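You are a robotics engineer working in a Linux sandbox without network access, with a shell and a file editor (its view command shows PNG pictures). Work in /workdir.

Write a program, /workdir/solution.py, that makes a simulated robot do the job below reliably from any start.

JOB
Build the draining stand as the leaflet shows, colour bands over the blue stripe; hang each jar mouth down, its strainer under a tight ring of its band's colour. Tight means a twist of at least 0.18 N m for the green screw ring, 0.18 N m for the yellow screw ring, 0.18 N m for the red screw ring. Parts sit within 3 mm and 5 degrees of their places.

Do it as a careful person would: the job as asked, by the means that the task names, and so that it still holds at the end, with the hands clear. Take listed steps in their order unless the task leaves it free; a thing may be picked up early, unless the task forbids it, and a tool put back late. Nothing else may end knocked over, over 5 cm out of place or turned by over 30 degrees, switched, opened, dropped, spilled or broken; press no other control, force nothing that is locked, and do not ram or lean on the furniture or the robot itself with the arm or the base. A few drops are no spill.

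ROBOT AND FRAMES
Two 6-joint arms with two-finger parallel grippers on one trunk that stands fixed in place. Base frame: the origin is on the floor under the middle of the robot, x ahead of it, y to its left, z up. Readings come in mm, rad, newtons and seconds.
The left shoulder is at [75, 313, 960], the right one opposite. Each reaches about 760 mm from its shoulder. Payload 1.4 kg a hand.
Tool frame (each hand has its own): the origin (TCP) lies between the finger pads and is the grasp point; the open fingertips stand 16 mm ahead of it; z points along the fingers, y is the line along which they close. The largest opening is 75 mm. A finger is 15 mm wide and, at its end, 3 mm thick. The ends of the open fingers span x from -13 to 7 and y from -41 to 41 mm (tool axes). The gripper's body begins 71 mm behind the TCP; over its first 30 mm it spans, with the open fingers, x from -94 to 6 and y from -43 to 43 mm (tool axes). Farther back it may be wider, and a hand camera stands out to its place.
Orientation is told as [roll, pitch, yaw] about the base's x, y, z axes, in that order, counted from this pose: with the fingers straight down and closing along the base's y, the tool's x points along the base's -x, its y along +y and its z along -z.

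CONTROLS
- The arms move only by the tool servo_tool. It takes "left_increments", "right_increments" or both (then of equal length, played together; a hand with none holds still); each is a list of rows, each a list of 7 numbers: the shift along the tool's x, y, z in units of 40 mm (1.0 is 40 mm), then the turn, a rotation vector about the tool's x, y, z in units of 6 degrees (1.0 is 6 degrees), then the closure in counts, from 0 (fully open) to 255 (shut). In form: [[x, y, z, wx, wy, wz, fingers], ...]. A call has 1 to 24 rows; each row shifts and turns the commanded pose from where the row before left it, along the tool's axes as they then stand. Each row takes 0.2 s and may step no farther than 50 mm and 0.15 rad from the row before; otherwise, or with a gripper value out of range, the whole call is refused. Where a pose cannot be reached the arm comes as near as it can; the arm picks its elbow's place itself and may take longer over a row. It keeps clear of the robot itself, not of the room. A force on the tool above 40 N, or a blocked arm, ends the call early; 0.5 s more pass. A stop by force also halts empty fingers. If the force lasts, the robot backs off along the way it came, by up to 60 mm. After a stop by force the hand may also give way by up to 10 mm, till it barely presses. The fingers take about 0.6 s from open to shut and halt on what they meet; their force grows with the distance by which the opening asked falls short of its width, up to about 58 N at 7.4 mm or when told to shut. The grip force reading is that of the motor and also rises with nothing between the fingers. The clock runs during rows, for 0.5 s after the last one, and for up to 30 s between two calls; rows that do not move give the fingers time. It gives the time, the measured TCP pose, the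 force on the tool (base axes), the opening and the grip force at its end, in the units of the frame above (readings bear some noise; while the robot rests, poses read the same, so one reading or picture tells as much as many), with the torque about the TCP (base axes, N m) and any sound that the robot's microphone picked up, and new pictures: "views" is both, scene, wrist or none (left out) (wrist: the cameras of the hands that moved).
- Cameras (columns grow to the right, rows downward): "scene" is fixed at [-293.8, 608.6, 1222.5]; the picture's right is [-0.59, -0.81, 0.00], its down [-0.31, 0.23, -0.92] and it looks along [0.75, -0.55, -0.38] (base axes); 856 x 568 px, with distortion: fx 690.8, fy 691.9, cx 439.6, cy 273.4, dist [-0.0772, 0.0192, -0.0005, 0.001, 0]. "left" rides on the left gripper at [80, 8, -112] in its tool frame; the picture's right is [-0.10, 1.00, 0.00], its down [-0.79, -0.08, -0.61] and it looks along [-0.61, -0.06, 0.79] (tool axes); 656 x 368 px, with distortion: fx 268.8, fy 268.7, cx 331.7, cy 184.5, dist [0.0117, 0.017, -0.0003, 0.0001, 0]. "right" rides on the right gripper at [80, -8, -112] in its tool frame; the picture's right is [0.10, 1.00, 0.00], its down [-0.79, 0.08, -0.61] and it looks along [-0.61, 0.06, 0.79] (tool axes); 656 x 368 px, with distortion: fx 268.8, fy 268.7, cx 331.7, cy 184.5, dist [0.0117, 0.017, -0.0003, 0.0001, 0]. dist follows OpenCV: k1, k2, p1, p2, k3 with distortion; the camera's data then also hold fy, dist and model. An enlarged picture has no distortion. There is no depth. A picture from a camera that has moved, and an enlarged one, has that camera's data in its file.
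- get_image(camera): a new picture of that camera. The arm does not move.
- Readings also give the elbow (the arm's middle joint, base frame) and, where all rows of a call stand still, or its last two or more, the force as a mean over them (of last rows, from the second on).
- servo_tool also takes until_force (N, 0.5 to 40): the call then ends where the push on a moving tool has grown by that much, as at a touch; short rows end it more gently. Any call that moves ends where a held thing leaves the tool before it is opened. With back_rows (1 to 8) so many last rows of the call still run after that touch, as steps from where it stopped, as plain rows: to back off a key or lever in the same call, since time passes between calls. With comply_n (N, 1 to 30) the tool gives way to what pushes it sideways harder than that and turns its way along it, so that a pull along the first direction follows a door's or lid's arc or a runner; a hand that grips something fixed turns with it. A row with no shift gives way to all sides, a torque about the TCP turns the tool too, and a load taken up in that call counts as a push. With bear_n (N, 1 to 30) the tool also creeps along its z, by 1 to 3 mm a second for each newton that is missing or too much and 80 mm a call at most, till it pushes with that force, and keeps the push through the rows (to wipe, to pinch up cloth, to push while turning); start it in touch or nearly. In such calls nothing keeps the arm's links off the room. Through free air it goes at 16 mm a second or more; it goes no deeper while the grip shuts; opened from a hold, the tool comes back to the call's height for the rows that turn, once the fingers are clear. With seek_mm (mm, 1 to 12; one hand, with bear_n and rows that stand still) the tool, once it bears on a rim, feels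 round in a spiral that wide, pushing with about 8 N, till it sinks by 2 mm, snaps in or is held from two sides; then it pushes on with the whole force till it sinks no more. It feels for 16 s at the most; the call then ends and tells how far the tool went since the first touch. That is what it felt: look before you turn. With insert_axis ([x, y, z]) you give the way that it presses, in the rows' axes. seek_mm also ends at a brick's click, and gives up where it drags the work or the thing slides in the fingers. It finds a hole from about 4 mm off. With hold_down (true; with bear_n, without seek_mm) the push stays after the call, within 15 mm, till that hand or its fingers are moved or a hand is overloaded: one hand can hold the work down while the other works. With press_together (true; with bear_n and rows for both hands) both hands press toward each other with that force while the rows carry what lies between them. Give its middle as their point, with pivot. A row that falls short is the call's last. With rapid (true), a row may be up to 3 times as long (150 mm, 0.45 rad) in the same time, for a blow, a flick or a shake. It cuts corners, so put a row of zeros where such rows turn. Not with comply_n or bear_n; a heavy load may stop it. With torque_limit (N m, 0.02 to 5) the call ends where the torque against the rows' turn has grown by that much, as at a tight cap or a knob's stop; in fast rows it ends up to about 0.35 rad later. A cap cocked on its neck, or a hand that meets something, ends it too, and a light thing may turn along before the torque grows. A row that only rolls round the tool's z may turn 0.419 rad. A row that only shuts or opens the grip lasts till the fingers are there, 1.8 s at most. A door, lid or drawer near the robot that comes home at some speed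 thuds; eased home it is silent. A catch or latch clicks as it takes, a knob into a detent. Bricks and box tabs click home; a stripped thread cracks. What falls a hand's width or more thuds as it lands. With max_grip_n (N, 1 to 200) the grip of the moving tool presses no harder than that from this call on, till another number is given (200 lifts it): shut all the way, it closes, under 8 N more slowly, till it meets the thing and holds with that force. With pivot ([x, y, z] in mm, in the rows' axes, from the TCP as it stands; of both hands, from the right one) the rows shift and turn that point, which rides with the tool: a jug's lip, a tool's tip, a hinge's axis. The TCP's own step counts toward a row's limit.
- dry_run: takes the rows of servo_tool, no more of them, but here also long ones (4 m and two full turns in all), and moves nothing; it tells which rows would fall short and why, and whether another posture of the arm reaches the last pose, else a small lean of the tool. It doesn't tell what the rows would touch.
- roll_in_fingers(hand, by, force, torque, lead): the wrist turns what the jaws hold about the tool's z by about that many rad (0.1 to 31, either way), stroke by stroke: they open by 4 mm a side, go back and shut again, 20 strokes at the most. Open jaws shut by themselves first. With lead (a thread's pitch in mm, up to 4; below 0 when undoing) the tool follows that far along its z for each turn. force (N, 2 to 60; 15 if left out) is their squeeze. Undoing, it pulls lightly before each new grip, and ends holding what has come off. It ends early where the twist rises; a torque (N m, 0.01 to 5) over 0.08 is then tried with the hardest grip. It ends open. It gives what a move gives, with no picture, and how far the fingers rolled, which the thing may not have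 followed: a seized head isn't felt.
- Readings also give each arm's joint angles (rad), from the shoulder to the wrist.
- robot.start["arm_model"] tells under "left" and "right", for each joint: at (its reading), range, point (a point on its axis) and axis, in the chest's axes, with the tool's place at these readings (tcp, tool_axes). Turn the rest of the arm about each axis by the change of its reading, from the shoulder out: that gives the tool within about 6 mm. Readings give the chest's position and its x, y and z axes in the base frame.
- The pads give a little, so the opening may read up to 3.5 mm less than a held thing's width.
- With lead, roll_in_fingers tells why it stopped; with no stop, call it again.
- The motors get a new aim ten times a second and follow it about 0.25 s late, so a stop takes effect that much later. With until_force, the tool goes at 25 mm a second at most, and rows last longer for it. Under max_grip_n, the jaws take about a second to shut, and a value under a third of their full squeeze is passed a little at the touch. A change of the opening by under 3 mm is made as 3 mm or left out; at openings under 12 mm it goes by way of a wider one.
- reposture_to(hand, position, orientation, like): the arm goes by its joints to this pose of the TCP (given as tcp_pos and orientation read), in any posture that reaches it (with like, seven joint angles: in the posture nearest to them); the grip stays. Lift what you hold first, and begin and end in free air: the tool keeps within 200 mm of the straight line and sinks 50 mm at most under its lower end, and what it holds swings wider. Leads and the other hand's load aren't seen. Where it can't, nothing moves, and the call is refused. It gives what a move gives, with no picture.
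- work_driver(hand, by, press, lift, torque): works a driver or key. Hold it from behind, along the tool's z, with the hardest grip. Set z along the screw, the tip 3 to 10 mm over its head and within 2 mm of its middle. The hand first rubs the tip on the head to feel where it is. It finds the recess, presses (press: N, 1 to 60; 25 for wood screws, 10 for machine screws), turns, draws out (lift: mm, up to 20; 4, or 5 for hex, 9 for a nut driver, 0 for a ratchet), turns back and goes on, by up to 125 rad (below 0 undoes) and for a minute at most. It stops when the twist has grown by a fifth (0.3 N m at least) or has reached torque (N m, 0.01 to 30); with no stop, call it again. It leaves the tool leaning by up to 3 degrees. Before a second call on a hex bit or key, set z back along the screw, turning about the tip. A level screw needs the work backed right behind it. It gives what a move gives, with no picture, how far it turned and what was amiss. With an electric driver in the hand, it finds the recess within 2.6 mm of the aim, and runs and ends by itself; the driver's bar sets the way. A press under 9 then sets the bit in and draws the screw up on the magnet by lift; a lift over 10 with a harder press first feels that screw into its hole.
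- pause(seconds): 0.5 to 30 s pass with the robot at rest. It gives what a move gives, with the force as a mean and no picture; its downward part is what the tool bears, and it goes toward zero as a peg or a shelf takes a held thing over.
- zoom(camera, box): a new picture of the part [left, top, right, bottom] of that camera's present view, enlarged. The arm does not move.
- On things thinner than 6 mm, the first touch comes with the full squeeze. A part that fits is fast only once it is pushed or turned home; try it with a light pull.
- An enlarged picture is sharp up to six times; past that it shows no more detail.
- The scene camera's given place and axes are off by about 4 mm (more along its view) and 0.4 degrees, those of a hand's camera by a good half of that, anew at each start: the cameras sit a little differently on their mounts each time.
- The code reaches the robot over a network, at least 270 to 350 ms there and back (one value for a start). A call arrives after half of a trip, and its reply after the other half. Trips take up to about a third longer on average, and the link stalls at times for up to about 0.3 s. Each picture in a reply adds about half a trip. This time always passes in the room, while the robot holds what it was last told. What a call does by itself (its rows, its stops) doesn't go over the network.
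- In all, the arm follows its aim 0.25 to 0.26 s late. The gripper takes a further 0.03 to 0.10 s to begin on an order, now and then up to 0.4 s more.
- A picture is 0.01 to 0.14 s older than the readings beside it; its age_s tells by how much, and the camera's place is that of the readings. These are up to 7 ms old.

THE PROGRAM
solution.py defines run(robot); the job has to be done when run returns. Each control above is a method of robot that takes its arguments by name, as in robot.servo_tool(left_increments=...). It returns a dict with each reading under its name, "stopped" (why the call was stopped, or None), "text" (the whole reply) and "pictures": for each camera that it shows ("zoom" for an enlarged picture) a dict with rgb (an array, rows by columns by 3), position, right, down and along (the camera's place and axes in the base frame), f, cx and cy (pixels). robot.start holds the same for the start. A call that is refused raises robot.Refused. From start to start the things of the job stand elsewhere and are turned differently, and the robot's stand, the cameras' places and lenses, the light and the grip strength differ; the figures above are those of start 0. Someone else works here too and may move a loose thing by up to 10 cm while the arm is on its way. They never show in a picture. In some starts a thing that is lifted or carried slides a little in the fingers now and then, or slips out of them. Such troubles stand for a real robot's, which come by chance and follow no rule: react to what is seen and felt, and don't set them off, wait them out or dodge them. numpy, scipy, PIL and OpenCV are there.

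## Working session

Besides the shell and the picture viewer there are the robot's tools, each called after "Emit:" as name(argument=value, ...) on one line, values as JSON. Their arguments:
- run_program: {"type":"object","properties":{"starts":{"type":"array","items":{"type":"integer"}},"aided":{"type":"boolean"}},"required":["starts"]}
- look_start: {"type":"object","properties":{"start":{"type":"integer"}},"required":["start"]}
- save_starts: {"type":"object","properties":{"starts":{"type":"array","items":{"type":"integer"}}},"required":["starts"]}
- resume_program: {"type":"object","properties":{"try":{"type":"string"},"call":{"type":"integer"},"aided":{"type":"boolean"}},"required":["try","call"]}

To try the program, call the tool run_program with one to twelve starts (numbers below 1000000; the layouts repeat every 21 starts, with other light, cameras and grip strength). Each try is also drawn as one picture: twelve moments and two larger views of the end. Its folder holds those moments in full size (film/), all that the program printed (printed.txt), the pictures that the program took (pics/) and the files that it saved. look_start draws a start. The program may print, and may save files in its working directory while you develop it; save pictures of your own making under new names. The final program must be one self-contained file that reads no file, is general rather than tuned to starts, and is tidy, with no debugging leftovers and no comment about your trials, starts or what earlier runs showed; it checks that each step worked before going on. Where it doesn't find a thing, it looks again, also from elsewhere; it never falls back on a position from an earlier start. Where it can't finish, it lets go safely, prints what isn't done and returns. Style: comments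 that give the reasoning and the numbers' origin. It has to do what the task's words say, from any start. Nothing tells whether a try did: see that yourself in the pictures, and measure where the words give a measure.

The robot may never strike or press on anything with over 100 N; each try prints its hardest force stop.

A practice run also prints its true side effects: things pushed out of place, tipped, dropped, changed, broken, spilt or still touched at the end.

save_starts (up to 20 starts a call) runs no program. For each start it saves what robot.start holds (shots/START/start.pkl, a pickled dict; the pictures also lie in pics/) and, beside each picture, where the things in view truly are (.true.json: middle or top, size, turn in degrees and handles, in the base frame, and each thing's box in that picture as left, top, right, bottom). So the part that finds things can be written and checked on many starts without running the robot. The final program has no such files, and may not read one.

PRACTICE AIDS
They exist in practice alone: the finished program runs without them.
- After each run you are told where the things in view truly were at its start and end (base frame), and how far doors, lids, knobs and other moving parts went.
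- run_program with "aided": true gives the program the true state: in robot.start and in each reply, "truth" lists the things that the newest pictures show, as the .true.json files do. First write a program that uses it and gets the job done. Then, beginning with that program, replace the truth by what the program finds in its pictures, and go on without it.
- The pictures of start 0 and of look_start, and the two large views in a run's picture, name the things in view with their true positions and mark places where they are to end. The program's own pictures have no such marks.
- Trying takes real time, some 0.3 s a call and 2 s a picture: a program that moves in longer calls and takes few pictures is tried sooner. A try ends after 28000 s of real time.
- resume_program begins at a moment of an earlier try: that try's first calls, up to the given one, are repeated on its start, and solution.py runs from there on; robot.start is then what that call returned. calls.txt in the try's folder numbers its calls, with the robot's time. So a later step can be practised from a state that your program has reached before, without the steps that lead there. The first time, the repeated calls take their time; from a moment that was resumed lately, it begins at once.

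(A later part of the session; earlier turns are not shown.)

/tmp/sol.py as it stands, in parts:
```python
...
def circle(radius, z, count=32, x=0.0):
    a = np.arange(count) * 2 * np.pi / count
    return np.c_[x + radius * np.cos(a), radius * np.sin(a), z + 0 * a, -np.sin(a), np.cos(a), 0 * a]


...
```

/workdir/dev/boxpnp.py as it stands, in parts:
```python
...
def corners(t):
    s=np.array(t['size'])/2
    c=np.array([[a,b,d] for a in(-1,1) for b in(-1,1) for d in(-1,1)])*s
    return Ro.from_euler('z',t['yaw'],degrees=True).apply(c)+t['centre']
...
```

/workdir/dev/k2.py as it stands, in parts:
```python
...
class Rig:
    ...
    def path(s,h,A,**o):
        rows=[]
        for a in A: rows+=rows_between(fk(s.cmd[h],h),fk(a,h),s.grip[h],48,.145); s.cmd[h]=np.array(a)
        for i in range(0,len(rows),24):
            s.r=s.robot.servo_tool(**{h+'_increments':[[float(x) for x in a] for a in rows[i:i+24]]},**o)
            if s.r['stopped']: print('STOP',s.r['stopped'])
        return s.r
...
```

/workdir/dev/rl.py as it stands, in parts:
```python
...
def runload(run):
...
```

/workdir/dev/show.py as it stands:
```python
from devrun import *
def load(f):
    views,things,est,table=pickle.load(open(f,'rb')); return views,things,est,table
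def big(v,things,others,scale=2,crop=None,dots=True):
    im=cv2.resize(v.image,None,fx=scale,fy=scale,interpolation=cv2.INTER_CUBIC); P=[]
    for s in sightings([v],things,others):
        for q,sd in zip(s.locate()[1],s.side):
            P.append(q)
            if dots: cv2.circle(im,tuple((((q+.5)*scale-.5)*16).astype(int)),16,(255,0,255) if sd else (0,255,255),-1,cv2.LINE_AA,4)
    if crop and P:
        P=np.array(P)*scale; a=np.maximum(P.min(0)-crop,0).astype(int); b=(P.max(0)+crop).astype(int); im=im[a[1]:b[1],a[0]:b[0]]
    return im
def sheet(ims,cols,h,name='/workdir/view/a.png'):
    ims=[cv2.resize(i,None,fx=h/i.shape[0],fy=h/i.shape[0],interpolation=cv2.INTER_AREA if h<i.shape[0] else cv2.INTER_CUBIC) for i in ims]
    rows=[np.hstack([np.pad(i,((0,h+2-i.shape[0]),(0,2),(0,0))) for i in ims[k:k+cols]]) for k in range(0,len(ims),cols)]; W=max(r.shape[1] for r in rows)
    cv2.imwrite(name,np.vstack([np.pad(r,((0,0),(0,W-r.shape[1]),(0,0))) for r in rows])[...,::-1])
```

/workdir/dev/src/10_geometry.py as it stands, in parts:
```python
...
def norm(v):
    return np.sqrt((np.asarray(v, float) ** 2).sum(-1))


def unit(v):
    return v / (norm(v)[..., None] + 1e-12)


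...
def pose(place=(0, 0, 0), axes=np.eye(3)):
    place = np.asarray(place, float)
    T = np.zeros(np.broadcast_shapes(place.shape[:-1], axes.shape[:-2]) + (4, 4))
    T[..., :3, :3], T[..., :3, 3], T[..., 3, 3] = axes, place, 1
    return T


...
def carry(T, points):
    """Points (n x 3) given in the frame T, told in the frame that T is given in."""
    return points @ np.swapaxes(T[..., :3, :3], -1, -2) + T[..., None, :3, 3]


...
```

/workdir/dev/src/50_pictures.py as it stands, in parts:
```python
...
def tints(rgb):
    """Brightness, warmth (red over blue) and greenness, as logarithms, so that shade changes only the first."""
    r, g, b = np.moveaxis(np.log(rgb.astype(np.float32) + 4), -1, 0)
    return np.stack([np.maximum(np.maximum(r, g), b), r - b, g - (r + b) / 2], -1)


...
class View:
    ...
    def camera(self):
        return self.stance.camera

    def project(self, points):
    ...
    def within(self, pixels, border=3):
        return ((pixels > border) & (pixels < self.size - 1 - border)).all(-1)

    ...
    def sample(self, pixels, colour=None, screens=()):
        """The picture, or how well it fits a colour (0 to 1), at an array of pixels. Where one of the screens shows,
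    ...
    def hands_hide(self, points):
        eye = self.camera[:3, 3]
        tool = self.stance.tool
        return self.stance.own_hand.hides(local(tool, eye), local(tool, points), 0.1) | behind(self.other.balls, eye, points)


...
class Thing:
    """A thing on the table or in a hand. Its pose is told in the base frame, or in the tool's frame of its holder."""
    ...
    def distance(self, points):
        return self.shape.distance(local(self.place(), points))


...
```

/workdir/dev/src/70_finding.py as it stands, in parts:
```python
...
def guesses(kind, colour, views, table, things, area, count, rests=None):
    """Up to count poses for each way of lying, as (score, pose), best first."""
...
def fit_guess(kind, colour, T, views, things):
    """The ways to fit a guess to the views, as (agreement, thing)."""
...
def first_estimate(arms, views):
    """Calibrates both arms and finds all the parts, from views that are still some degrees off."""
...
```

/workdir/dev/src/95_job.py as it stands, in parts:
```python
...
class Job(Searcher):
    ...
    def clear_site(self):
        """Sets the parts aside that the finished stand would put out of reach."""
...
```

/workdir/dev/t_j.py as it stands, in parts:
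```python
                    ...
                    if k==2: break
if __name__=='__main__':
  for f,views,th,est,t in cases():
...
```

```bash
cd /workdir/dev/src; cat 50_pictures.py
```

```text
# ----------------------------------------------------------------------------------------------------------------
# Pictures.
# ----------------------------------------------------------------------------------------------------------------


def ramp(value, zero, one):
    return np.clip((value - zero) / (one - zero), 0, 1)


def tints(rgb):
    """Brightness, warmth (red over blue) and greenness, as logarithms, so that shade changes only the first."""
    r, g, b = np.moveaxis(np.log(rgb.astype(np.float32) + 4), -1, 0)
    return np.stack([np.maximum(np.maximum(r, g), b), r - b, g - (r + b) / 2], -1)


def white_of(pictures):
    """A camera's tints for white, from the brightest nearly colourless pixels: dish, leaflet and walls."""
    t = np.vstack([tints(cv2.resize(p["rgb"], None, fx=0.25, fy=0.25, interpolation=cv2.INTER_AREA)).reshape(-1, 3)
                   for p in pictures])
    t = t[(np.abs(t[:, 1] - 0.07) < 0.27) & (np.abs(t[:, 2]) < 0.12)]
    return np.median(t[t[:, 0] > np.percentile(t[:, 0], 85)], 0)


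# How well a pixel fits each colour, from its brightness v, warmth w and greenness g against white. The limits lie
# half way between the materials: (w, g) is about (0.45, 0.05) for the table, (0.8, 0.16) for the wooden parts,
# (-0.23, 0.04) for the boards, (-0.1, 0.11) for the jars and (-0.05, -0.01) for the strainers' steel.
COLOURS = {
    "lit": lambda v, w, g: np.maximum(ramp(v, -1.6, -1.25), ramp(np.hypot(w, 2 * g), 0.5, 0.8) * ramp(v, -2.2, -1.8)),
    "table": lambda v, w, g: ramp(w, 0.18, 0.28) * ramp(w, 0.72, 0.62) * ramp(np.abs(g - 0.05), 0.07, 0.045),
    "blue": lambda v, w, g: ramp(w, -0.08, -0.16) * ramp(g, 0.085, 0.06),
    "white": lambda v, w, g: ramp(np.abs(w - 0.03), 0.19, 0.1) * ramp(np.abs(g), 0.065, 0.035) * ramp(v, -1.1, -0.7),
    "steel": lambda v, w, g: ramp(np.abs(w + 0.02), 0.15, 0.09) * ramp(g, 0.028, 0.008) * ramp(g, -0.08, -0.05),
    "jade": lambda v, w, g: ramp(g - 0.2 * np.maximum(w, 0), 0.05, 0.08) * ramp(w, 0.35, 0.25) * ramp(g, 0.3, 0.22),
    "wood": lambda v, w, g: ramp(w, 0.5, 0.68) * ramp(g, 0.085, 0.125) * ramp(g - 0.27 * w, 0.03, -0.02),
    "green": lambda v, w, g: ramp(g - 0.25 * np.maximum(w, 0), 0.22, 0.4) * ramp(w, 0.6, 0.4),
    "yellow": lambda v, w, g: ramp(w, 0.6, 0.9) * ramp(g - 0.25 * w, 0.0, 0.07),
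    "red": lambda v, w, g: ramp(g, -0.1, -0.3),
}


class View:
    """One picture, with both arms as they stood when it was taken."""

    def __init__(self, picture, hand, stances):
        self.stances, self.stance = stances, stances[hand]
        self.other = stances[HANDS[1 - HANDS.index(hand)]]
        self.image = cv2.GaussianBlur(picture["rgb"], (0, 0), 0.7)
        self.size = np.array(self.image.shape[1::-1])
        self.focal = np.array([picture["f"], picture.get("fy", picture["f"])])
        self.centre = np.array([picture["cx"], picture["cy"]])
        self.lens = picture.get("dist", np.zeros(5))
        self.maps = {}

    @property
    def camera(self):
        return self.stance.camera

    def project(self, points):
        p = local(self.camera, points)
        x, y = np.moveaxis(p[..., :2] / np.maximum(p[..., 2:], 1), -1, 0)
        k1, k2, p1, p2 = self.lens[:4]
        r2 = np.minimum(x * x + y * y, 4)
        k = 1 + k1 * r2 + k2 * r2 * r2
        return np.stack([x * k + 2 * p1 * x * y + p2 * (r2 + 2 * x * x),
                         y * k + 2 * p2 * x * y + p1 * (r2 + 2 * y * y)], -1) * self.focal + self.centre

    def within(self, pixels, border=3):
        return ((pixels > border) & (pixels < self.size - 1 - border)).all(-1)

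    def colour(self, name):
        """How well each pixel fits a colour, or any of several, as in "green jade"."""
        if name not in self.maps:
            t = tints(cv2.GaussianBlur(self.image, (0, 0), 0.7)) - self.stance.arm.white.astype(np.float32)
            v, w, g = np.moveaxis(t, -1, 0)
            shade = 1 - 0.35 * np.clip(v, -1.5, 0)  # the cameras' tone curve makes colours stronger in the shade
            fit = np.max([COLOURS[one](v, w / shade, g / shade) for one in name.split()], 0)
            self.maps[name] = (fit * (self.past_hands() if name == "lit" else self.colour("lit"))).astype(np.uint8)
        return self.maps[name]

    def past_hands(self):
        """A mask that is 255 where neither hand nor arm covers the picture."""
        mask = np.full(self.image.shape[:2], 255, np.uint8)
        for body in self.stance.own_hand.bodies:
            self.blank(mask, carry(self.stance.tool, body.corners))
        centres, radii = self.other.balls
        depths = local(self.camera, centres)[:, 2]
        for pixel, depth, radius in zip(self.project(centres), depths, radii):
            if depth > 60 and np.abs(pixel).max() < 1e4:
                cv2.circle(mask, pixel.astype(int).tolist(), int(self.focal[0] * (radius + 2) / depth), 0, -1)
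        return mask

    def blank(self, mask, corners):
        if local(self.camera, corners)[:, 2].min() > -60:
            pixels = np.clip(self.project(corners), -1e4, 1e4)
            cv2.fillConvexPoly(mask, cv2.convexHull(pixels.astype(np.int32)), 0)

    def sample(self, pixels, colour=None, screens=()):
        """The picture, or how well it fits a colour (0 to 1), at an array of pixels. Where one of the screens shows,
        no colour fits."""
        source = self.image if colour is None else self.colour(colour)
        for screen in screens:
            source = source.copy()
            self.blank(source, carry(screen.pose, screen.shape.corners))
        values = cv2.remap(source, pixels.astype(np.float32), None, cv2.INTER_LINEAR, borderMode=cv2.BORDER_REPLICATE)
        return values / np.float32(1 if colour is None else 255)

    def hands_hide(self, points):
        eye = self.camera[:3, 3]
        tool = self.stance.tool
        return self.stance.own_hand.hides(local(tool, eye), local(tool, points), 0.1) | behind(self.other.balls, eye, points)


def behind(balls, eye, points):
    centres, radii = balls
    length = norm(points - eye)[:, None]
    along = (points - eye) / length @ (centres - eye).T
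    aside = norm(centres - eye) ** 2 - along ** 2
    return ((aside < (radii + 3) ** 2) & (along > 0) & (along < length + 5)).any(1)


class Thing:
    """A thing on the table or in a hand. Its pose is told in the base frame, or in the tool's frame of its holder."""

    def __init__(self, kind, T, colour=None, holder=None):
        self.kind, self.pose, self.colour, self.holder = kind, T, colour, holder
        self.base = None  # the dish or jar that it has been fitted to, and that takes it along
        self.seat = None  # its pose in that base's frame, once it has been seen to sit there

    @property
    def shape(self):
        return SHAPES[self.kind]

    def copy(self):
        return Thing(self.kind, self.pose, self.colour, self.holder)

    def seen_from(self, view):
        return self.pose if self.holder is None else view.stances[self.holder.hand].tool @ self.pose

    def place(self):
        return self.pose if self.holder is None else self.holder.tool() @ self.pose

    def distance(self, points):
        return self.shape.distance(local(self.place(), points))


def hidden_by(things, view, points):
    """Which points lie behind one of the things or behind a hand."""
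    eye = view.camera[:3, 3]
    hidden = view.hands_hide(points)
    length = norm(points - eye)
    rays = (points - eye) / length[:, None]
    for thing in things:
        T = thing.seen_from(view)
        along = np.clip(rays @ (T[:3, 3] - eye), 0, length)
        near = ~hidden & (norm(eye + along[:, None] * rays - T[:3, 3]) < thing.shape.radius)
        if near.any():
            hidden[near] = thing.shape.hides(local(T, eye), local(T, points[near]), 1.5)
    return hidden


class Sighting:
    """The edges of one thing that one view should show, and where it does show them."""

    def __init__(self, view, thing, others):
        self.view, self.thing = view, thing
        T = thing.seen_from(view)
        eye = local(T, view.camera[:3, 3])
        edges = thing.shape.outline(eye)
        edges = edges[view.within(view.project(carry(T, edges[:, :3])))]
        # A point is on the outline where the sight line just beside it misses the thing; that tells its inner side.
        self.side = np.zeros(len(edges))
        if len(edges):
            points = edges[:, :3]
            beside = unit(cross(points - eye, edges[:, 3:])) * 1.2
            hits = [np.any([body.hides(eye, 2 * (points + k * beside) - eye, 0) for body in thing.shape.coloured], 0)
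                    for k in (1, -1)]
            keep = ~hidden_by([other for other in others if other is not thing], view, carry(T, points))
            for body in thing.shape.opaque:
                keep &= ~body.hides(eye, points, 0.8)
            edges, self.side = edges[keep], (1.0 * hits[0] - hits[1])[keep]
        self.edges = edges
        self.weight = np.zeros(len(edges))

    def locate(self):
        """The points in the base frame and in the picture, and the picture's direction across each edge."""
        T = self.thing.seen_from(self.view)
        points, along = carry(T, self.edges[:, :3]), self.edges[:, 3:] @ T[:3, :3].T
        beside = unit(cross(points - self.view.camera[:3, 3], along))
        pixels, ahead, across = self.view.project(np.stack([points, points + 0.1 * along, points + 0.1 * beside]))
        tangent = unit(ahead - pixels)
        normal = np.c_[-tangent[:, 1], tangent[:, 0]]
        scale = 10 * ((across - pixels) * normal).sum(1)
        return points, pixels, normal * np.sign(scale)[:, None], beside * np.abs(scale)[:, None]

    def axes(self):
        """Turns a change of the thing's pose, which for a held thing is told in the tool's axes, into the base's."""
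        holder = self.thing.holder
        return np.kron(np.eye(2), self.view.stances[holder.hand].tool[:3, :3] if holder else np.eye(3))

    def search(self, reach, by_colour):
        """Looks up to reach mm across each edge: for where the thing's colour ends, or else for any sharp step."""
        _, pixels, normal, slope = self.locate()
        self.reach = reach = max(3.0 if by_colour else 2.0, reach * np.median(norm(slope)))
        step = max(0.5, reach / 12)
        offsets = np.arange(-reach - 2 * step, reach + 2.1 * step, step)
        track = pixels[:, None] + normal[:, None] * offsets[:, None]
        if by_colour:
            fit = self.view.sample(track, self.thing.colour) - 0.5 * self.view.sample(track, "lit")
            gain = np.cumsum(fit * -self.side[:, None], 1)
            gain -= 0.02 * np.abs(offsets) / step
            best = np.clip(gain.argmax(1), 1, len(offsets) - 2)
            rows = np.arange(len(best))
            clear = np.minimum(gain[rows, best] - gain[rows, np.maximum(best - 3, 0)],
                               gain[rows, best] - gain[rows, np.minimum(best + 3, len(offsets) - 1)])
            found, self.weight = offsets[best] + step / 2, ramp(clear, 0.15, 0.6) * np.abs(self.side)
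        else:
            tangent = np.c_[-normal[:, 1], normal[:, 0]][:, None]
            profile = sum(self.view.sample(track + k * tangent) for k in (-1.5, 0, 1.5)) / 3
            slope = norm(profile[:, 2:] - profile[:, :-2]) / (2 * step)
            left, middle, right = slope[:, :-2], slope[:, 1:-1], slope[:, 2:]
            merit = ((middle >= left) & (middle >= right)) * np.sqrt(middle) * np.exp(-(offsets[2:-2] / reach) ** 2)
            at = np.arange(len(merit)), merit.argmax(1)
            bend = np.minimum(left[at] - 2 * middle[at] + right[at], -1e-6)
            found = offsets[2:-2][at[1]] + step * np.clip(0.5 * (left[at] - right[at]) / bend, -0.5, 0.5)
            self.weight = ramp(middle[at], 2.5, 8) * (merit[at] > 0)
        self.targets = pixels + normal * found[:, None]

    def equations(self, share, doubt):
        """Normal equations for a change of the thing's pose against the camera. Points that are off by more than
        this share of the reach count less and less; doubt is the error that all the points may have in common."""
        tolerance = share * self.reach
        points, pixels, normal, slope = self.locate()
        miss = ((self.targets - pixels) * normal).sum(1)
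        rows = np.c_[slope, cross(points - self.thing.seen_from(self.view)[:3, 3], slope)]
        weight = self.weight / (1 + (miss / tolerance) ** 2) ** 2 / (2 * tolerance) ** 2
        H = rows.T @ (rows * weight[:, None])
        # Distance shows only in the apparent size, and the model's size is true to some 0.3 mm.
        sight = np.r_[points.mean(0) - self.view.camera[:3, 3], 0, 0, 0] * 0.3 / self.thing.shape.radius
        damp = np.linalg.inv(np.eye(6) + H @ (np.diag(doubt ** 2) + np.outer(sight, sight)))
        return damp @ H, damp @ (rows.T @ (weight * miss))

    def steps(self, uncertainty, reach=30):
        """How sharply the picture changes at each of some places across each edge, and by how many of these places
        the edge shifts with a change of the thing's pose."""
        points, pixels, normal, slope = self.locate()
        rows = np.c_[slope, cross(points - self.thing.seen_from(self.view)[:3, 3], slope)] @ self.axes()
        step = max(0.8, np.median(norm(rows * uncertainty)) / 9)
        profile = self.view.sample(pixels[:, None] + normal[:, None] * step * np.arange(-reach - 1, reach + 2)[:, None])
        return np.sqrt(ramp(norm(profile[:, 2:] - profile[:, :-2]), 4, 90)).astype(np.float32), rows / step

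    def misses(self):
        _, pixels, normal, _ = self.locate()
        return np.where(self.weight > 0.3, np.abs(((self.targets - pixels) * normal).sum(1)), 99)

    def contrast(self):
        """For each point of the outline, how much more of the thing's colour lies just inside than just outside."""
        _, pixels, normal, slope = self.locate()
        inward = normal * (self.side * np.clip(2 * norm(slope), 2, 8))[:, None]
        track = np.stack([pixels + inward, pixels - inward], 1)
        colour, lit = self.view.sample(track, self.thing.colour), self.view.sample(track, "lit")
        return (colour[:, 0] - colour[:, 1])[(self.side != 0) & (lit[:, 0] > 0.5)]
```

```bash
cd /workdir/runs; head -8 028_start47/say.txt | cut -c1-700; tail -1 028_start47/say.txt; ls 028_start47 | head -20; cat ../dev/rl.py ../dev/t_j3.py
```

```text
[20 59s] stock [('dish', 'whi', [402, 93, 735]), ('bar', 'woo', [399, 501, 765]), ('ring', 'gre', [304, 322, 753]), ('ring', 'yel', [298, 391, 753]), ('ring', 'red', [389, 391, 753]), ('leg', 'woo', [490, 390, 786]), ('leg', 'woo', [490, 330, 785]), ('jar', 'jad', [419, -350, 796]), ('jar', 'jad', [504, -41, 763]), ('jar', 'jad', [273, -24, 763]), ('stra', 'ste', [662, -284, 741]), ('stra', 'ste', [586, -206, 742]), ('stra', 'ste', [475, -251, 752])] {'green': -74.0, 'yellow': 0.0, 'red': 74.0}
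[20 59s] >> look_closer 
[20 59s] >> clear_site
[20 59s] saved 0020_clear_site
[20 59s] >> put leg 
[20 59s] >> pick left leg leg
[20 59s] pick left leg 10 0.2914067648831097 12.001438755392817
[25 101s] recognise leg [490. 330. 785.] merit 0.85 [-0.5  1.  -0.   0.   0.  -0.1]
[993 1721s] VERDICT [('bar', [0.0, 0.0, 811.0], 0), ('leg', [-124.5, 0.5, 780.0], 0), ('leg', [124.3, -1.5, 780.0], 0), ('jar', [-72.7, 1.4, 848.0], 180), ('strainer', [75.0, 0.3, 801.0], 180), ('jar', [75.0, 0.3, 848.0], 180), ('strainer', [2.1, 0.7, 801.0], 180), ('jar', [2.1, 0.7, 848.0], 180), ('strainer', [-72.5, 2.4, 801.0], 180), ('green', [75.0, 0.3, 800.0], 180), ('yellow', [2.1, 0.7, 800.0], 180), ('red', [-72.7, 1.4, 800.0], 180)]
calls.txt
end_truth.pkl
film
film.png
lag.txt
m0027.pkl
m0027l.jpg
m0042.pkl
m0042l.jpg
m0042r.jpg
m0046.pkl
m0046l.jpg
m0046r.jpg
m0064.pkl
m0064l.jpg
m0064r.jpg
m0071.pkl
m0071l.jpg
m0087.pkl
m0087l.jpg
from devrun import *
import glob,json,os
from PIL import Image
def runload(run):
    D='/workdir/runs/'+run
    d=pickle.load(open(sorted(glob.glob(D+'/state_*clear_site.pkl'))[0],'rb')); arms=d['arms']; L=np.loadtxt(D+'/lag.txt',max_rows=60); views=[]
    for a in arms.values(): a.errors=USUAL_ERRORS.copy(); a.width=74.9; a.wobble=np.zeros(6); a.held=None; a.shyness=0.0
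    Ll=L[L[:,1]==0]; still=[0]+[b[0] for a,b in zip(Ll,Ll[1:]) if np.allclose(a[2:8],b[2:8])][:8]
    for n,pic in zip(still,sorted(int(os.path.basename(f)[:3]) for f in glob.glob(D+'/pics/0[0-5]?_left.png'))[:9]):
        for h,a in arms.items():
            if n==0: a.angles=solve_angles(shifted(camera_pose(a.first_picture)@inverse(a.lens),-FOOT[h])); a.aim=a.angles
            else: r=L[(L[:,0]==n)&(L[:,1]==HANDS.index(h))][-1]; a.aim=r[2:8]; a.angles=r[8:14]
        S={h:Stance(arms[h]) for h in HANDS}
        for h in HANDS:
            p=dict(arms[h].first_picture); p['rgb']=np.array(Image.open(D+'/pics/%03d_%s.png'%(pic,h)).convert('RGB')); views.append(View(p,h,S))
    return arms,views,d
from t_j import *
from rl import runload
import time
for run in sys.argv[1:]:
    n=int(run.split('start')[1]); arms,views,_=runload(run); t0=time.process_time()
    est,table=first_estimate(arms,views)
    print(run,'%.0fs'%(time.process_time()-t0),len(est.things),[(round(x.merit,2),x.pose[:3,3].round().astype(int).tolist(),round(np.degrees(np.arccos(x.pose[2,2])))) for x in est.all('jar')],[t['centre'] for t in truths(n)],flush=True)
```

```bash
cd /workdir/dev; cat > t_st.py <<'E'
from t_j import *
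from rl import runload
def ev(dish,views,ims=None):
    out=[]
    for side,view in itertools.product((-1,1),views):
        wall = carry(dish.pose, np.array([(x, side * 54.0, 7) for x in (-20, 0, 20, -60, -45, 45, 60)]))
        pixels, toward = view.project(wall), unit(view.camera[:3, 3] - wall[1])
        if side * dish.pose[:3, 1] @ toward > 0.3 and view.within(pixels).all() and not view.hands_hide(wall).any():
            b = tints(view.sample(pixels[None]))[0, :, 0]
            out.append((side,round(float(np.median(b[3:]) - np.median(b[:3])),2),round(float(side * dish.pose[:3, 1] @ toward),2),int(norm(view.camera[:3,3]-wall[1]))))
            if ims is not None:
                a=np.maximum(pixels.min(0)-25,0).astype(int); c=(pixels.max(0)+25).astype(int); im=cv2.resize(view.image[a[1]:c[1],a[0]:c[0]],None,fx=5,fy=5,interpolation=cv2.INTER_CUBIC)
                for p in pixels: cv2.circle(im,tuple(((p-a+.5)*5).astype(int)),2,(255,0,0),-1)
                cv2.putText(im,str(out[-1]),(3,20),0,.7,(255,0,255),2); ims.append(im)
    return out
if __name__=='__main__':
  for run in sys.argv[1:]:
    arms,views,_=runload(run); est,table=first_estimate(arms,views); ims=[]
    print(run,ev(est.all('dish')[0],views,ims),flush=True)
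    pickle.dump((views,est,table),open('/tmp/fe_%s.pkl'%run,'wb'))
  sheet(ims,3,250)
E
python t_st.py 028_start47
```

```text
028_start47 []Traceback (most recent call last):
  File "/workdir/dev/t_st.py", line 21, in <module>
    sheet(ims,3,250)
    ~~~~~^^^^^^^^^^^
  File "/workdir/dev/show.py", line 15, in sheet
    rows=[np.hstack([np.pad(i,((0,h+2-i.shape[0]),(0,2),(0,0))) for i in ims[k:k+cols]]) for k in range(0,len(ims),cols)]; W=max(r.shape[1] for r in rows)
                                                                                                                             ~~~^^^^^^^^^^^^^^^^^^^^^^^^^^
ValueError: max() iterable argument is empty
```

```bash
cd /workdir/dev; cat > t_st2.py <<'E'
from t_st import *
for run in sorted(glob.glob('/workdir/runs/02[678]_start*')):
    run=os.path.basename(run)
    arms,views,d=runload(run)
    for h,a in arms.items(): a.errors=pickle.load(open(sorted(glob.glob('/workdir/runs/'+run+'/state_*clear_site.pkl'))[0],'rb'))['arms'][h].errors
    dish=d['estimate'].all('dish')[0]
    print(run,dish.pose[:2,3].round(),round(np.degrees(np.arctan2(dish.pose[1,0],dish.pose[0,0]))),ev(dish,views),flush=True)
E
python t_st2.py 2>&1 | cut -c1-250; cat src/80_planning.py | sed -n '/^def vantage/,$p'
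```

```text
026_start0 [545.  87.] -90 [(-1, -0.0, 0.51, 643), (-1, -0.04, 0.4, 711), (-1, 0.35, 0.75, 379), (-1, 0.16, 0.54, 436), (-1, -0.02, 0.47, 463), (-1, 0.14, 0.39, 436), (-1, -0.18, 0.63, 379), (-1, -0.02, 0.4, 339), (-1, -0.02, 0.33, 628)]
026_start1 [398.  35.] 89 [(1, -0.5, 0.32, 381)]
026_start10 [477.  43.] -95 [(-1, -0.14, 0.46, 437), (-1, -0.1, 0.39, 442), (-1, 0.12, 0.39, 642), (-1, 1.82, 0.65, 317), (-1, -0.41, 0.41, 391), (-1, 0.14, 0.39, 467), (-1, 0.49, 0.53, 357)]
026_start12 [458. 143.] -82 [(-1, -0.04, 0.64, 340), (-1, 0.07, 0.42, 414), (-1, -0.0, 0.31, 646), (-1, -0.0, 0.33, 669)]
026_start14 [544.  41.] -90 [(-1, 0.0, 0.4, 672), (-1, 0.07, 0.77, 363), (-1, -0.12, 0.56, 422), (-1, 0.01, 0.43, 499), (-1, 0.0, 0.61, 397), (-1, 0.0, 0.35, 590)]
026_start16 [444.  39.] -101 [(-1, 0.02, 0.31, 382), (-1, -0.07, 0.31, 402), (-1, 0.12, 0.42, 630), (-1, 0.18, 0.4, 458), (-1, -0.06, 0.49, 341)]
026_start2 [441. 145.] -89 [(-1, 0.06, 0.4, 405), (-1, -0.11, 0.3, 553), (-1, 0.79, 0.32, 411)]
026_start3 [502.  39.] -89 [(-1, -0.02, 0.41, 410), (-1, -0.01, 0.33, 659), (-1, 1.13, 0.73, 333), (-1, 0.45, 0.49, 402), (-1, 0.2, 0.33, 484), (-1, 0.58, 0.51, 374), (-1, -0.16, 0.31, 573), (-1, -0.15, 0.33, 596)]
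026_start4 [408. 143.] -100 [(-1, -0.03, 0.3, 431), (-1, 0.25, 0.32, 409), (-1, 0.18, 0.38, 539), (-1, 0.77, 0.35, 365)]
026_start5 [404.  94.] 98 []
026_start6 [531. 191.] -96 [(-1, -0.07, 0.57, 474), (-1, -0.03, 0.59, 417), (-1, -0.03, 0.42, 473), (-1, 0.15, 0.59, 380), (-1, -0.04, 0.71, 369), (-1, 0.1, 0.65, 348), (-1, 0.01, 0.32, 343)]
026_start8 [539.  43.] -93 [(-1, -0.14, 0.37, 681), (-1, -0.27, 0.45, 666), (-1, -0.01, 0.75, 362), (-1, -0.1, 0.53, 421), (-1, 0.46, 0.47, 491), (-1, -0.04, 0.62, 390)]
027_start12 [458. 143.] -82 [(-1, -0.03, 0.64, 340), (-1, 0.07, 0.42, 412), (-1, -0.0, 0.31, 645), (-1, -0.01, 0.33, 668)]
027_start28 [496.  73.] -91 [(-1, 0.13, 0.43, 368), (-1, 0.0, 0.37, 626), (-1, 0.29, 0.69, 337), (-1, 0.93, 0.45, 408), (-1, -0.0, 0.38, 453), (-1, -0.01, 0.55, 355)]
027_start30 [488. 140.] -90 [(-1, 0.0, 0.46, 650), (-1, -0.0, 0.38, 574), (-1, 0.07, 0.63, 359), (-1, 0.07, 0.42, 428), (-1, 0.01, 0.4, 400), (-1, -0.01, 0.63, 348), (-1, -0.32, 0.56, 330)]
027_start32 [486.  47.] -82 [(-1, 0.04, 0.73, 321), (-1, -0.24, 0.48, 393), (-1, -0.01, 0.43, 364), (-1, 0.07, 0.37, 571), (-1, 0.04, 0.4, 593)]
027_start34 [497.  88.] -91 [(-1, 0.01, 0.45, 370), (-1, 0.33, 0.37, 616), (-1, -0.01, 0.68, 343), (-1, 0.14, 0.45, 410), (-1, 0.0, 0.38, 441), (-1, -0.11, 0.55, 350)]
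027_start36 [510. 175.] -84 [(-1, 0.06, 0.51, 454), (-1, -0.02, 0.35, 557), (-1, -0.08, 0.69, 388), (-1, 0.16, 0.49, 452), (-1, -0.04, 0.4, 387), (-1, 0.04, 0.66, 356), (-1, 0.05, 0.59, 338), (-1, 0.15, 0.31, 331), (-1, 0.16, 0.34, 688), (-1, 0.16, 0
027_start38 [535.  45.] -86 [(-1, 0.04, 0.34, 669), (-1, -0.0, 0.78, 357), (-1, -0.04, 0.56, 418), (-1, 0.06, 0.36, 494), (-1, -0.0, 0.56, 391), (-1, 0.01, 0.39, 586)]
027_start39 [491.  44.] -88 [(-1, -0.11, 0.3, 651), (-1, 1.08, 0.71, 325), (-1, 1.39, 0.47, 397), (-1, 0.21, 0.3, 477), (-1, 0.15, 0.49, 366), (-1, -0.02, 0.3, 574), (-1, -0.03, 0.33, 596)]
027_start4 [407. 145.] -100 [(-1, -0.04, 0.3, 430), (-1, 0.28, 0.31, 409), (-1, 0.19, 0.39, 537), (-1, 0.7, 0.35, 364)]
027_start40 [474. 146.] -82 [(-1, 0.0, 0.33, 401), (-1, -0.01, 0.67, 351), (-1, 0.02, 0.45, 421), (-1, -0.04, 0.49, 322), (-1, -0.06, 0.33, 653), (-1, -0.1, 0.35, 676)]
027_start41 [423.  42.] -94 [(-1, 0.0, 0.37, 347), (-1, -0.2, 0.32, 390), (-1, -0.14, 0.39, 335)]
027_start8 [539.  43.] -93 [(-1, -0.12, 0.37, 681), (-1, -0.26, 0.45, 666), (-1, -0.01, 0.75, 361), (-1, -0.11, 0.53, 421), (-1, 0.4, 0.47, 491), (-1, -0.06, 0.62, 391)]
028_start12 [458. 143.] -82 [(-1, -0.04, 0.64, 340), (-1, 0.08, 0.42, 413), (-1, -0.0, 0.3, 645), (-1, -0.0, 0.33, 668)]
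028_start28 [496.  73.] -91 [(-1, 0.14, 0.43, 367), (-1, 0.0, 0.37, 625), (-1, 0.17, 0.69, 338), (-1, 0.79, 0.45, 407), (-1, -0.02, 0.38, 452), (-1, -0.01, 0.55, 355)]
028_start34 [496.  87.] -91 [(-1, -0.0, 0.45, 370), (-1, 0.19, 0.37, 617), (-1, -0.01, 0.68, 341), (-1, 0.14, 0.45, 410), (-1, 0.03, 0.38, 442), (-1, 0.0, 0.55, 350)]
028_start42 [545.  87.] -90 [(-1, 0.1, 0.52, 635), (-1, 0.35, 0.75, 378), (-1, 0.22, 0.55, 435), (-1, -0.01, 0.46, 464), (-1, 0.09, 0.38, 436), (-1, -0.19, 0.64, 380), (-1, -0.01, 0.4, 339), (-1, 0.03, 0.33, 626)]
028_start44 [440. 147.] -90 [(-1, 0.13, 0.44, 418), (-1, -0.02, 0.34, 419), (-1, 0.2, 0.32, 412)]
028_start45 [501.  39.] -88 [(-1, -0.04, 0.42, 383), (-1, -0.01, 0.41, 411), (-1, -0.05, 0.32, 659), (-1, 0.39, 0.73, 330), (-1, 0.48, 0.48, 399), (-1, 0.1, 0.33, 485), (-1, 0.42, 0.51, 374), (-1, -0.19, 0.31, 573), (-1, -0.16, 0.33, 594)]
028_start47 [402.  93.] 98 []
028_start48 [530. 187.] -96 [(-1, -0.03, 0.59, 415), (-1, -0.01, 0.42, 472), (-1, 0.22, 0.58, 380), (-1, -0.02, 0.7, 368), (-1, 0.11, 0.65, 348), (-1, -0.04, 0.32, 340)]
028_start52 [477.  43.] -95 [(-1, -0.13, 0.45, 628), (-1, 0.07, 0.39, 641), (-1, -0.28, 0.65, 317), (-1, 0.23, 0.41, 391), (-1, 0.18, 0.39, 468), (-1, -0.01, 0.53, 356)]
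028_start56 [545.  41.] -90 [(-1, 0.0, 0.4, 672), (-1, -0.03, 0.78, 364), (-1, -0.03, 0.56, 423), (-1, 0.0, 0.43, 497), (-1, 0.0, 0.61, 397), (-1, -0.0, 0.35, 590)]
028_start58 [442.  39.] -101 [(-1, -0.04, 0.45, 411), (-1, 0.05, 0.42, 632), (-1, 0.14, 0.4, 456), (-1, -0.0, 0.5, 341)]
028_start8 [538.  43.] -93 [(-1, -0.11, 0.37, 681), (-1, -0.29, 0.45, 667), (-1, -0.01, 0.75, 362), (-1, -0.15, 0.53, 421), (-1, 0.44, 0.47, 492), (-1, -0.03, 0.62, 391)]
def vantage(arm, marks, things, busy, random, distances, across):
    """A posture from which the arm's camera sees the marks well, or None. It keeps clear of the other arm in each of
    its busy postures, and looks across the given line of sight if it can."""
    count, middle = 12000, marks.mean(0)
    heading, dip = random.uniform(0, 2 * np.pi, count), random.uniform(15, 80, count) * DEG
    distance = random.uniform(*distances, count)
    # The marks should show 15 degrees above the picture's middle, where the fingers are out of the way.
    cameras = (pose(middle) @ turn(2, heading) @ turn(1, np.pi / 2 + dip) @ pose(-distance[:, None] * UP)
               @ turn(2, random.uniform(0, 2 * np.pi, count)) @ turn(0, -15 * DEG))
    angles = arm.angles_for(cameras @ inverse(arm.lens))
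    worth = -distance / 150 - np.abs(dip - 45 * DEG) - 0.1 * norm(angles - arm.angles)
    if across is not None:
        worth += 1.5 * norm(cross(unit(middle - cameras[:, :3, 3]), across))
    reachable, free = np.flatnonzero(leeway(angles) > 3 * DEG), []
    for some in np.array_split(reachable[np.argsort(-worth[reachable])], 1 + len(reachable) // 200):
        if len(some) and len(free) < 40:
            room = gaps(arm, angles[some], WIDEST, things + [UNKNOWN], True).min(-1)
            for balls in busy:
                room = np.minimum(room, ball_gaps(arm.balls(angles[some], WIDEST, True), balls) - GUARD - arm.shyness - 5)
            free += some[room > ROOM][:40].tolist()
    for i in free:
        eye = cameras[i, :3, 3]
        hidden = [thing.shape.hides(local(thing.place(), eye), local(thing.place(), marks), 3) for thing in things]
        worth[i] -= 4 * np.any(hidden + [behind(balls, eye, marks) for balls in busy], 0).mean()
    return angles[max(free, key=lambda i: worth[i])] if free else None
```

```bash
cd /workdir/dev; python t_st.py 028_start44 028_start12 && python - <<'E'
import glob,json
for n in range(21):
    for f in sorted(glob.glob(f'/workdir/shots/{n}/pics/*scene*.true.json')):
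        d=json.load(open(f)); d=d if isinstance(d,list) else d.get('things',d.get('truth'))
        print(n,[(t['name'],t['centre'],t['yaw']) for t in d if t['name'] in('drip dish','holed bar')])
E
```

```text
028_start44 [(1, 0.67, 0.44, 422), (1, 0.53, 0.34, 425), (1, 0.62, 0.32, 418)]
028_start12 [(1, 1.39, 0.44, 411), (1, 0.84, 0.42, 317), (1, 0.44, 0.31, 651), (1, 0.49, 0.34, 672)]
0 [('drip dish', [540.0, 90.0, 746.0], -90.0), ('holed bar', [513.0, 490.0, 765.0], -2.0)]
1 [('drip dish', [403.0, 39.0, 746.0], -90.0), ('holed bar', [406.0, 437.0, 765.0], 1.0)]
2 [('drip dish', [440.0, 140.0, 746.0], -90.0), ('holed bar', [410.0, 530.0, 765.0], 0.0)]
3 [('drip dish', [497.0, 35.0, 746.0], -89.0), ('holed bar', [458.0, 458.0, 765.0], 1.0)]
4 [('drip dish', [407.0, 143.0, 746.0], -100.0), ('holed bar', [410.0, 530.0, 765.0], 0.0)]
5 [('drip dish', [407.0, 94.0, 746.0], -81.0), ('holed bar', [402.0, 501.0, 765.0], 0.0)]
6 [('drip dish', [525.0, 186.0, 746.0], -96.0), ('holed bar', [511.0, 606.0, 765.0], 2.0)]
7 [('drip dish', [491.0, 71.0, 746.0], -91.0), ('holed bar', [460.0, 505.0, 765.0], -1.0)]
8 [('drip dish', [538.0, 42.0, 746.0], -94.0), ('holed bar', [511.0, 448.0, 765.0], 1.0)]
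9 [('drip dish', [490.0, 140.0, 746.0], -90.0), ('holed bar', [456.0, 564.0, 765.0], 6.0)]
10 [('drip dish', [472.0, 40.0, 746.0], -96.0), ('holed bar', [456.0, 425.0, 765.0], -1.0)]
11 [('drip dish', [483.0, 49.0, 746.0], -83.0), ('holed bar', [455.0, 466.0, 765.0], -2.0)]
12 [('drip dish', [454.0, 142.0, 746.0], -82.0), ('holed bar', [464.0, 542.0, 765.0], 2.0)]
13 [('drip dish', [492.0, 85.0, 746.0], -91.0), ('holed bar', [450.0, 485.0, 765.0], 7.0)]
14 [('drip dish', [540.0, 40.0, 746.0], -90.0), ('holed bar', [525.0, 433.0, 765.0], -5.0)]
15 [('drip dish', [511.0, 174.0, 746.0], -84.0), ('holed bar', [502.0, 610.0, 765.0], 10.0)]
16 [('drip dish', [443.0, 38.0, 746.0], -101.0), ('holed bar', [427.0, 449.0, 765.0], -12.0)]
17 [('drip dish', [527.0, 44.0, 746.0], -86.0), ('holed bar', [535.0, 455.0, 765.0], -9.0)]
18 [('drip dish', [488.0, 44.0, 746.0], -88.0), ('holed bar', [484.0, 451.0, 765.0], -13.0)]
19 [('drip dish', [469.0, 142.0, 746.0], -83.0), ('holed bar', [458.0, 544.0, 765.0], -2.0)]
20 [('drip dish', [420.0, 42.0, 746.0], -94.0), ('holed bar', [412.0, 442.0, 765.0], 0.0)]
```

View /workdir/view/a.png

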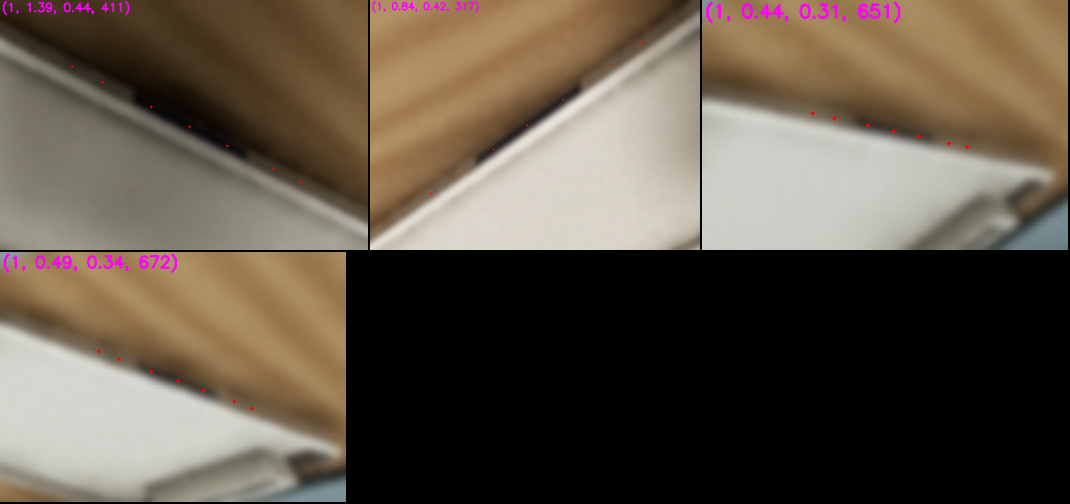

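```bash
cd /workdir/dev; cat > t_k.py <<'E'
from t_j import *
views,things,est,table=load('/workdir/runs/028_start12/s0803str.pkl')
known=[t for t in things if not(t.kind=='strainer' and not t.base)]
print(table.corners[::2].round())
area=np.array([282,-180])+np.array([[-25],[25]])
for vs in (views[:2],views[2:]):
  for sc,T in guesses('strainer','steel',vs,table,known,area,2):
    print('guess %.2f'%sc,T[:3,3].round(),T[2,2].round(2),table.distance(T[:3,3]).round())
    for m,t in fit_guess('strainer','steel',T,vs,known): print('    %.2f'%m,t.pose[:3,3].round(),t.pose[2,2].round(2))
  print()
th=Thing('strainer',pose((283,-177,741.5)),'steel')
for m,t in fit_guess('strainer','steel',th.pose,views[2:],known): print('    %.2f'%m,t.pose[:3,3].round(),t.pose[2,2].round(2))
sheet([cv2.resize(v.image,None,fx=1,fy=1) for v in views],2,350)
E
python t_k.py
```

```text
[[   268.   -540. -10000.]
 [  1100.   -540. -10000.]
 [  1100.    828. -10000.]
 [   268.    828. -10000.]]

guess 0.16 [ 306. -180.  742.] -1.0 -38.0
    0.26 [ 300. -186.  742.] -1.0
    0.25 [ 299. -180.  752.] -1.0
    0.48 [ 284. -180.  755.] -0.93
    0.31 [ 290. -183.  749.] -0.63
    0.43 [ 289. -186.  744.] -1.0
    0.59 [ 283. -177.  754.] -0.99

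    0.68 [ 282. -178.  741.] 1.0
    0.61 [ 283. -178.  743.] 1.0
```

```bash
cd /workdir/runs; for s in 42 44 52 8; do echo == $s; grep -n -E 'XX|!!|seek|ways|stow|draw_in|find_again' 028_start$s/say.txt | cut -c1-200 | head -40; done
```

```text
== 42
4:[26 95s] seek jar 0.48 [429.  69. 786.] [(0.52, array([429.,  67., 786.]))]
6:[32 115s] seek jar 0.41 [651. -48. 762.] [(0.45, array([652., -55., 759.]))]
15:[56 158s] ways inf inf
48:[166 330s] ways inf 3.087335522168418
69:[231 430s] ways inf 2.6166035749366645
85:[282 493s] ways inf 2.662399239388328
101:[329 550s] XX put Mishap('there is no way to take the leg to its place')
104:[332 554s] ways inf 2.5880619265673337
120:[379 610s] ways inf 2.6298599972179493
136:[427 667s] ways inf 2.5846934116979767
152:[468 716s] XX put Mishap('there is no way to take the leg to its place')
155:[471 720s] ways inf 2.611281974392821
171:[517 775s] ways inf 2.6020451045720545
396:[1302 1910s] ways inf inf
397:[1302 1910s] >> draw_in strainer
== 44
4:[26 97s] seek jar 0.48 [311.   4. 786.] [(0.48, array([314.,   8., 786.]))]
200:[679 1114s] XX pick Lost("the strainer isn't where it was")
204:[691 1135s] >> find_again strainer
208:[703 1160s] seek strainer 0.74 [ 688. -339.  742.] [(0.85, array([ 686., -339.,  744.]))]
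236:[787 1305s] XX put Lost("the jar isn't where it was")
244:[797 1324s] >> stow left
251:[824 1371s] XX stow Mishap("the ring can't be put down from that grip")
257:[827 1374s] ways inf inf
== 52
77:[236 403s] XX pick Lost("the strainer isn't where it was")
81:[249 426s] >> find_again strainer
85:[261 446s] seek strainer 0.93 [ 338. -188.  752.] [(0.9, array([ 338., -187.,  753.]))]
106:[305 512s] ways inf 1.6969136423329927
262:[819 1303s] ways inf inf
263:[819 1303s] >> draw_in strainer
266:[830 1324s] XX draw_in Lost("the strainer isn't where it was")
270:[840 1342s] >> find_again strainer
274:[854 1371s] seek strainer 0.70 [ 742. -357.  741.] [(0.87, array([ 738., -359.,  745.]))]
279:[854 1371s] ways inf inf
280:[854 1371s] >> draw_in strainer
== 8
22:[72 164s] ways inf 3.3124867687054143
105:[307 521s] ways inf 1.6918528320146846
249:[798 1299s] XX pick Mishap('the jar has slid in the fingers')
```

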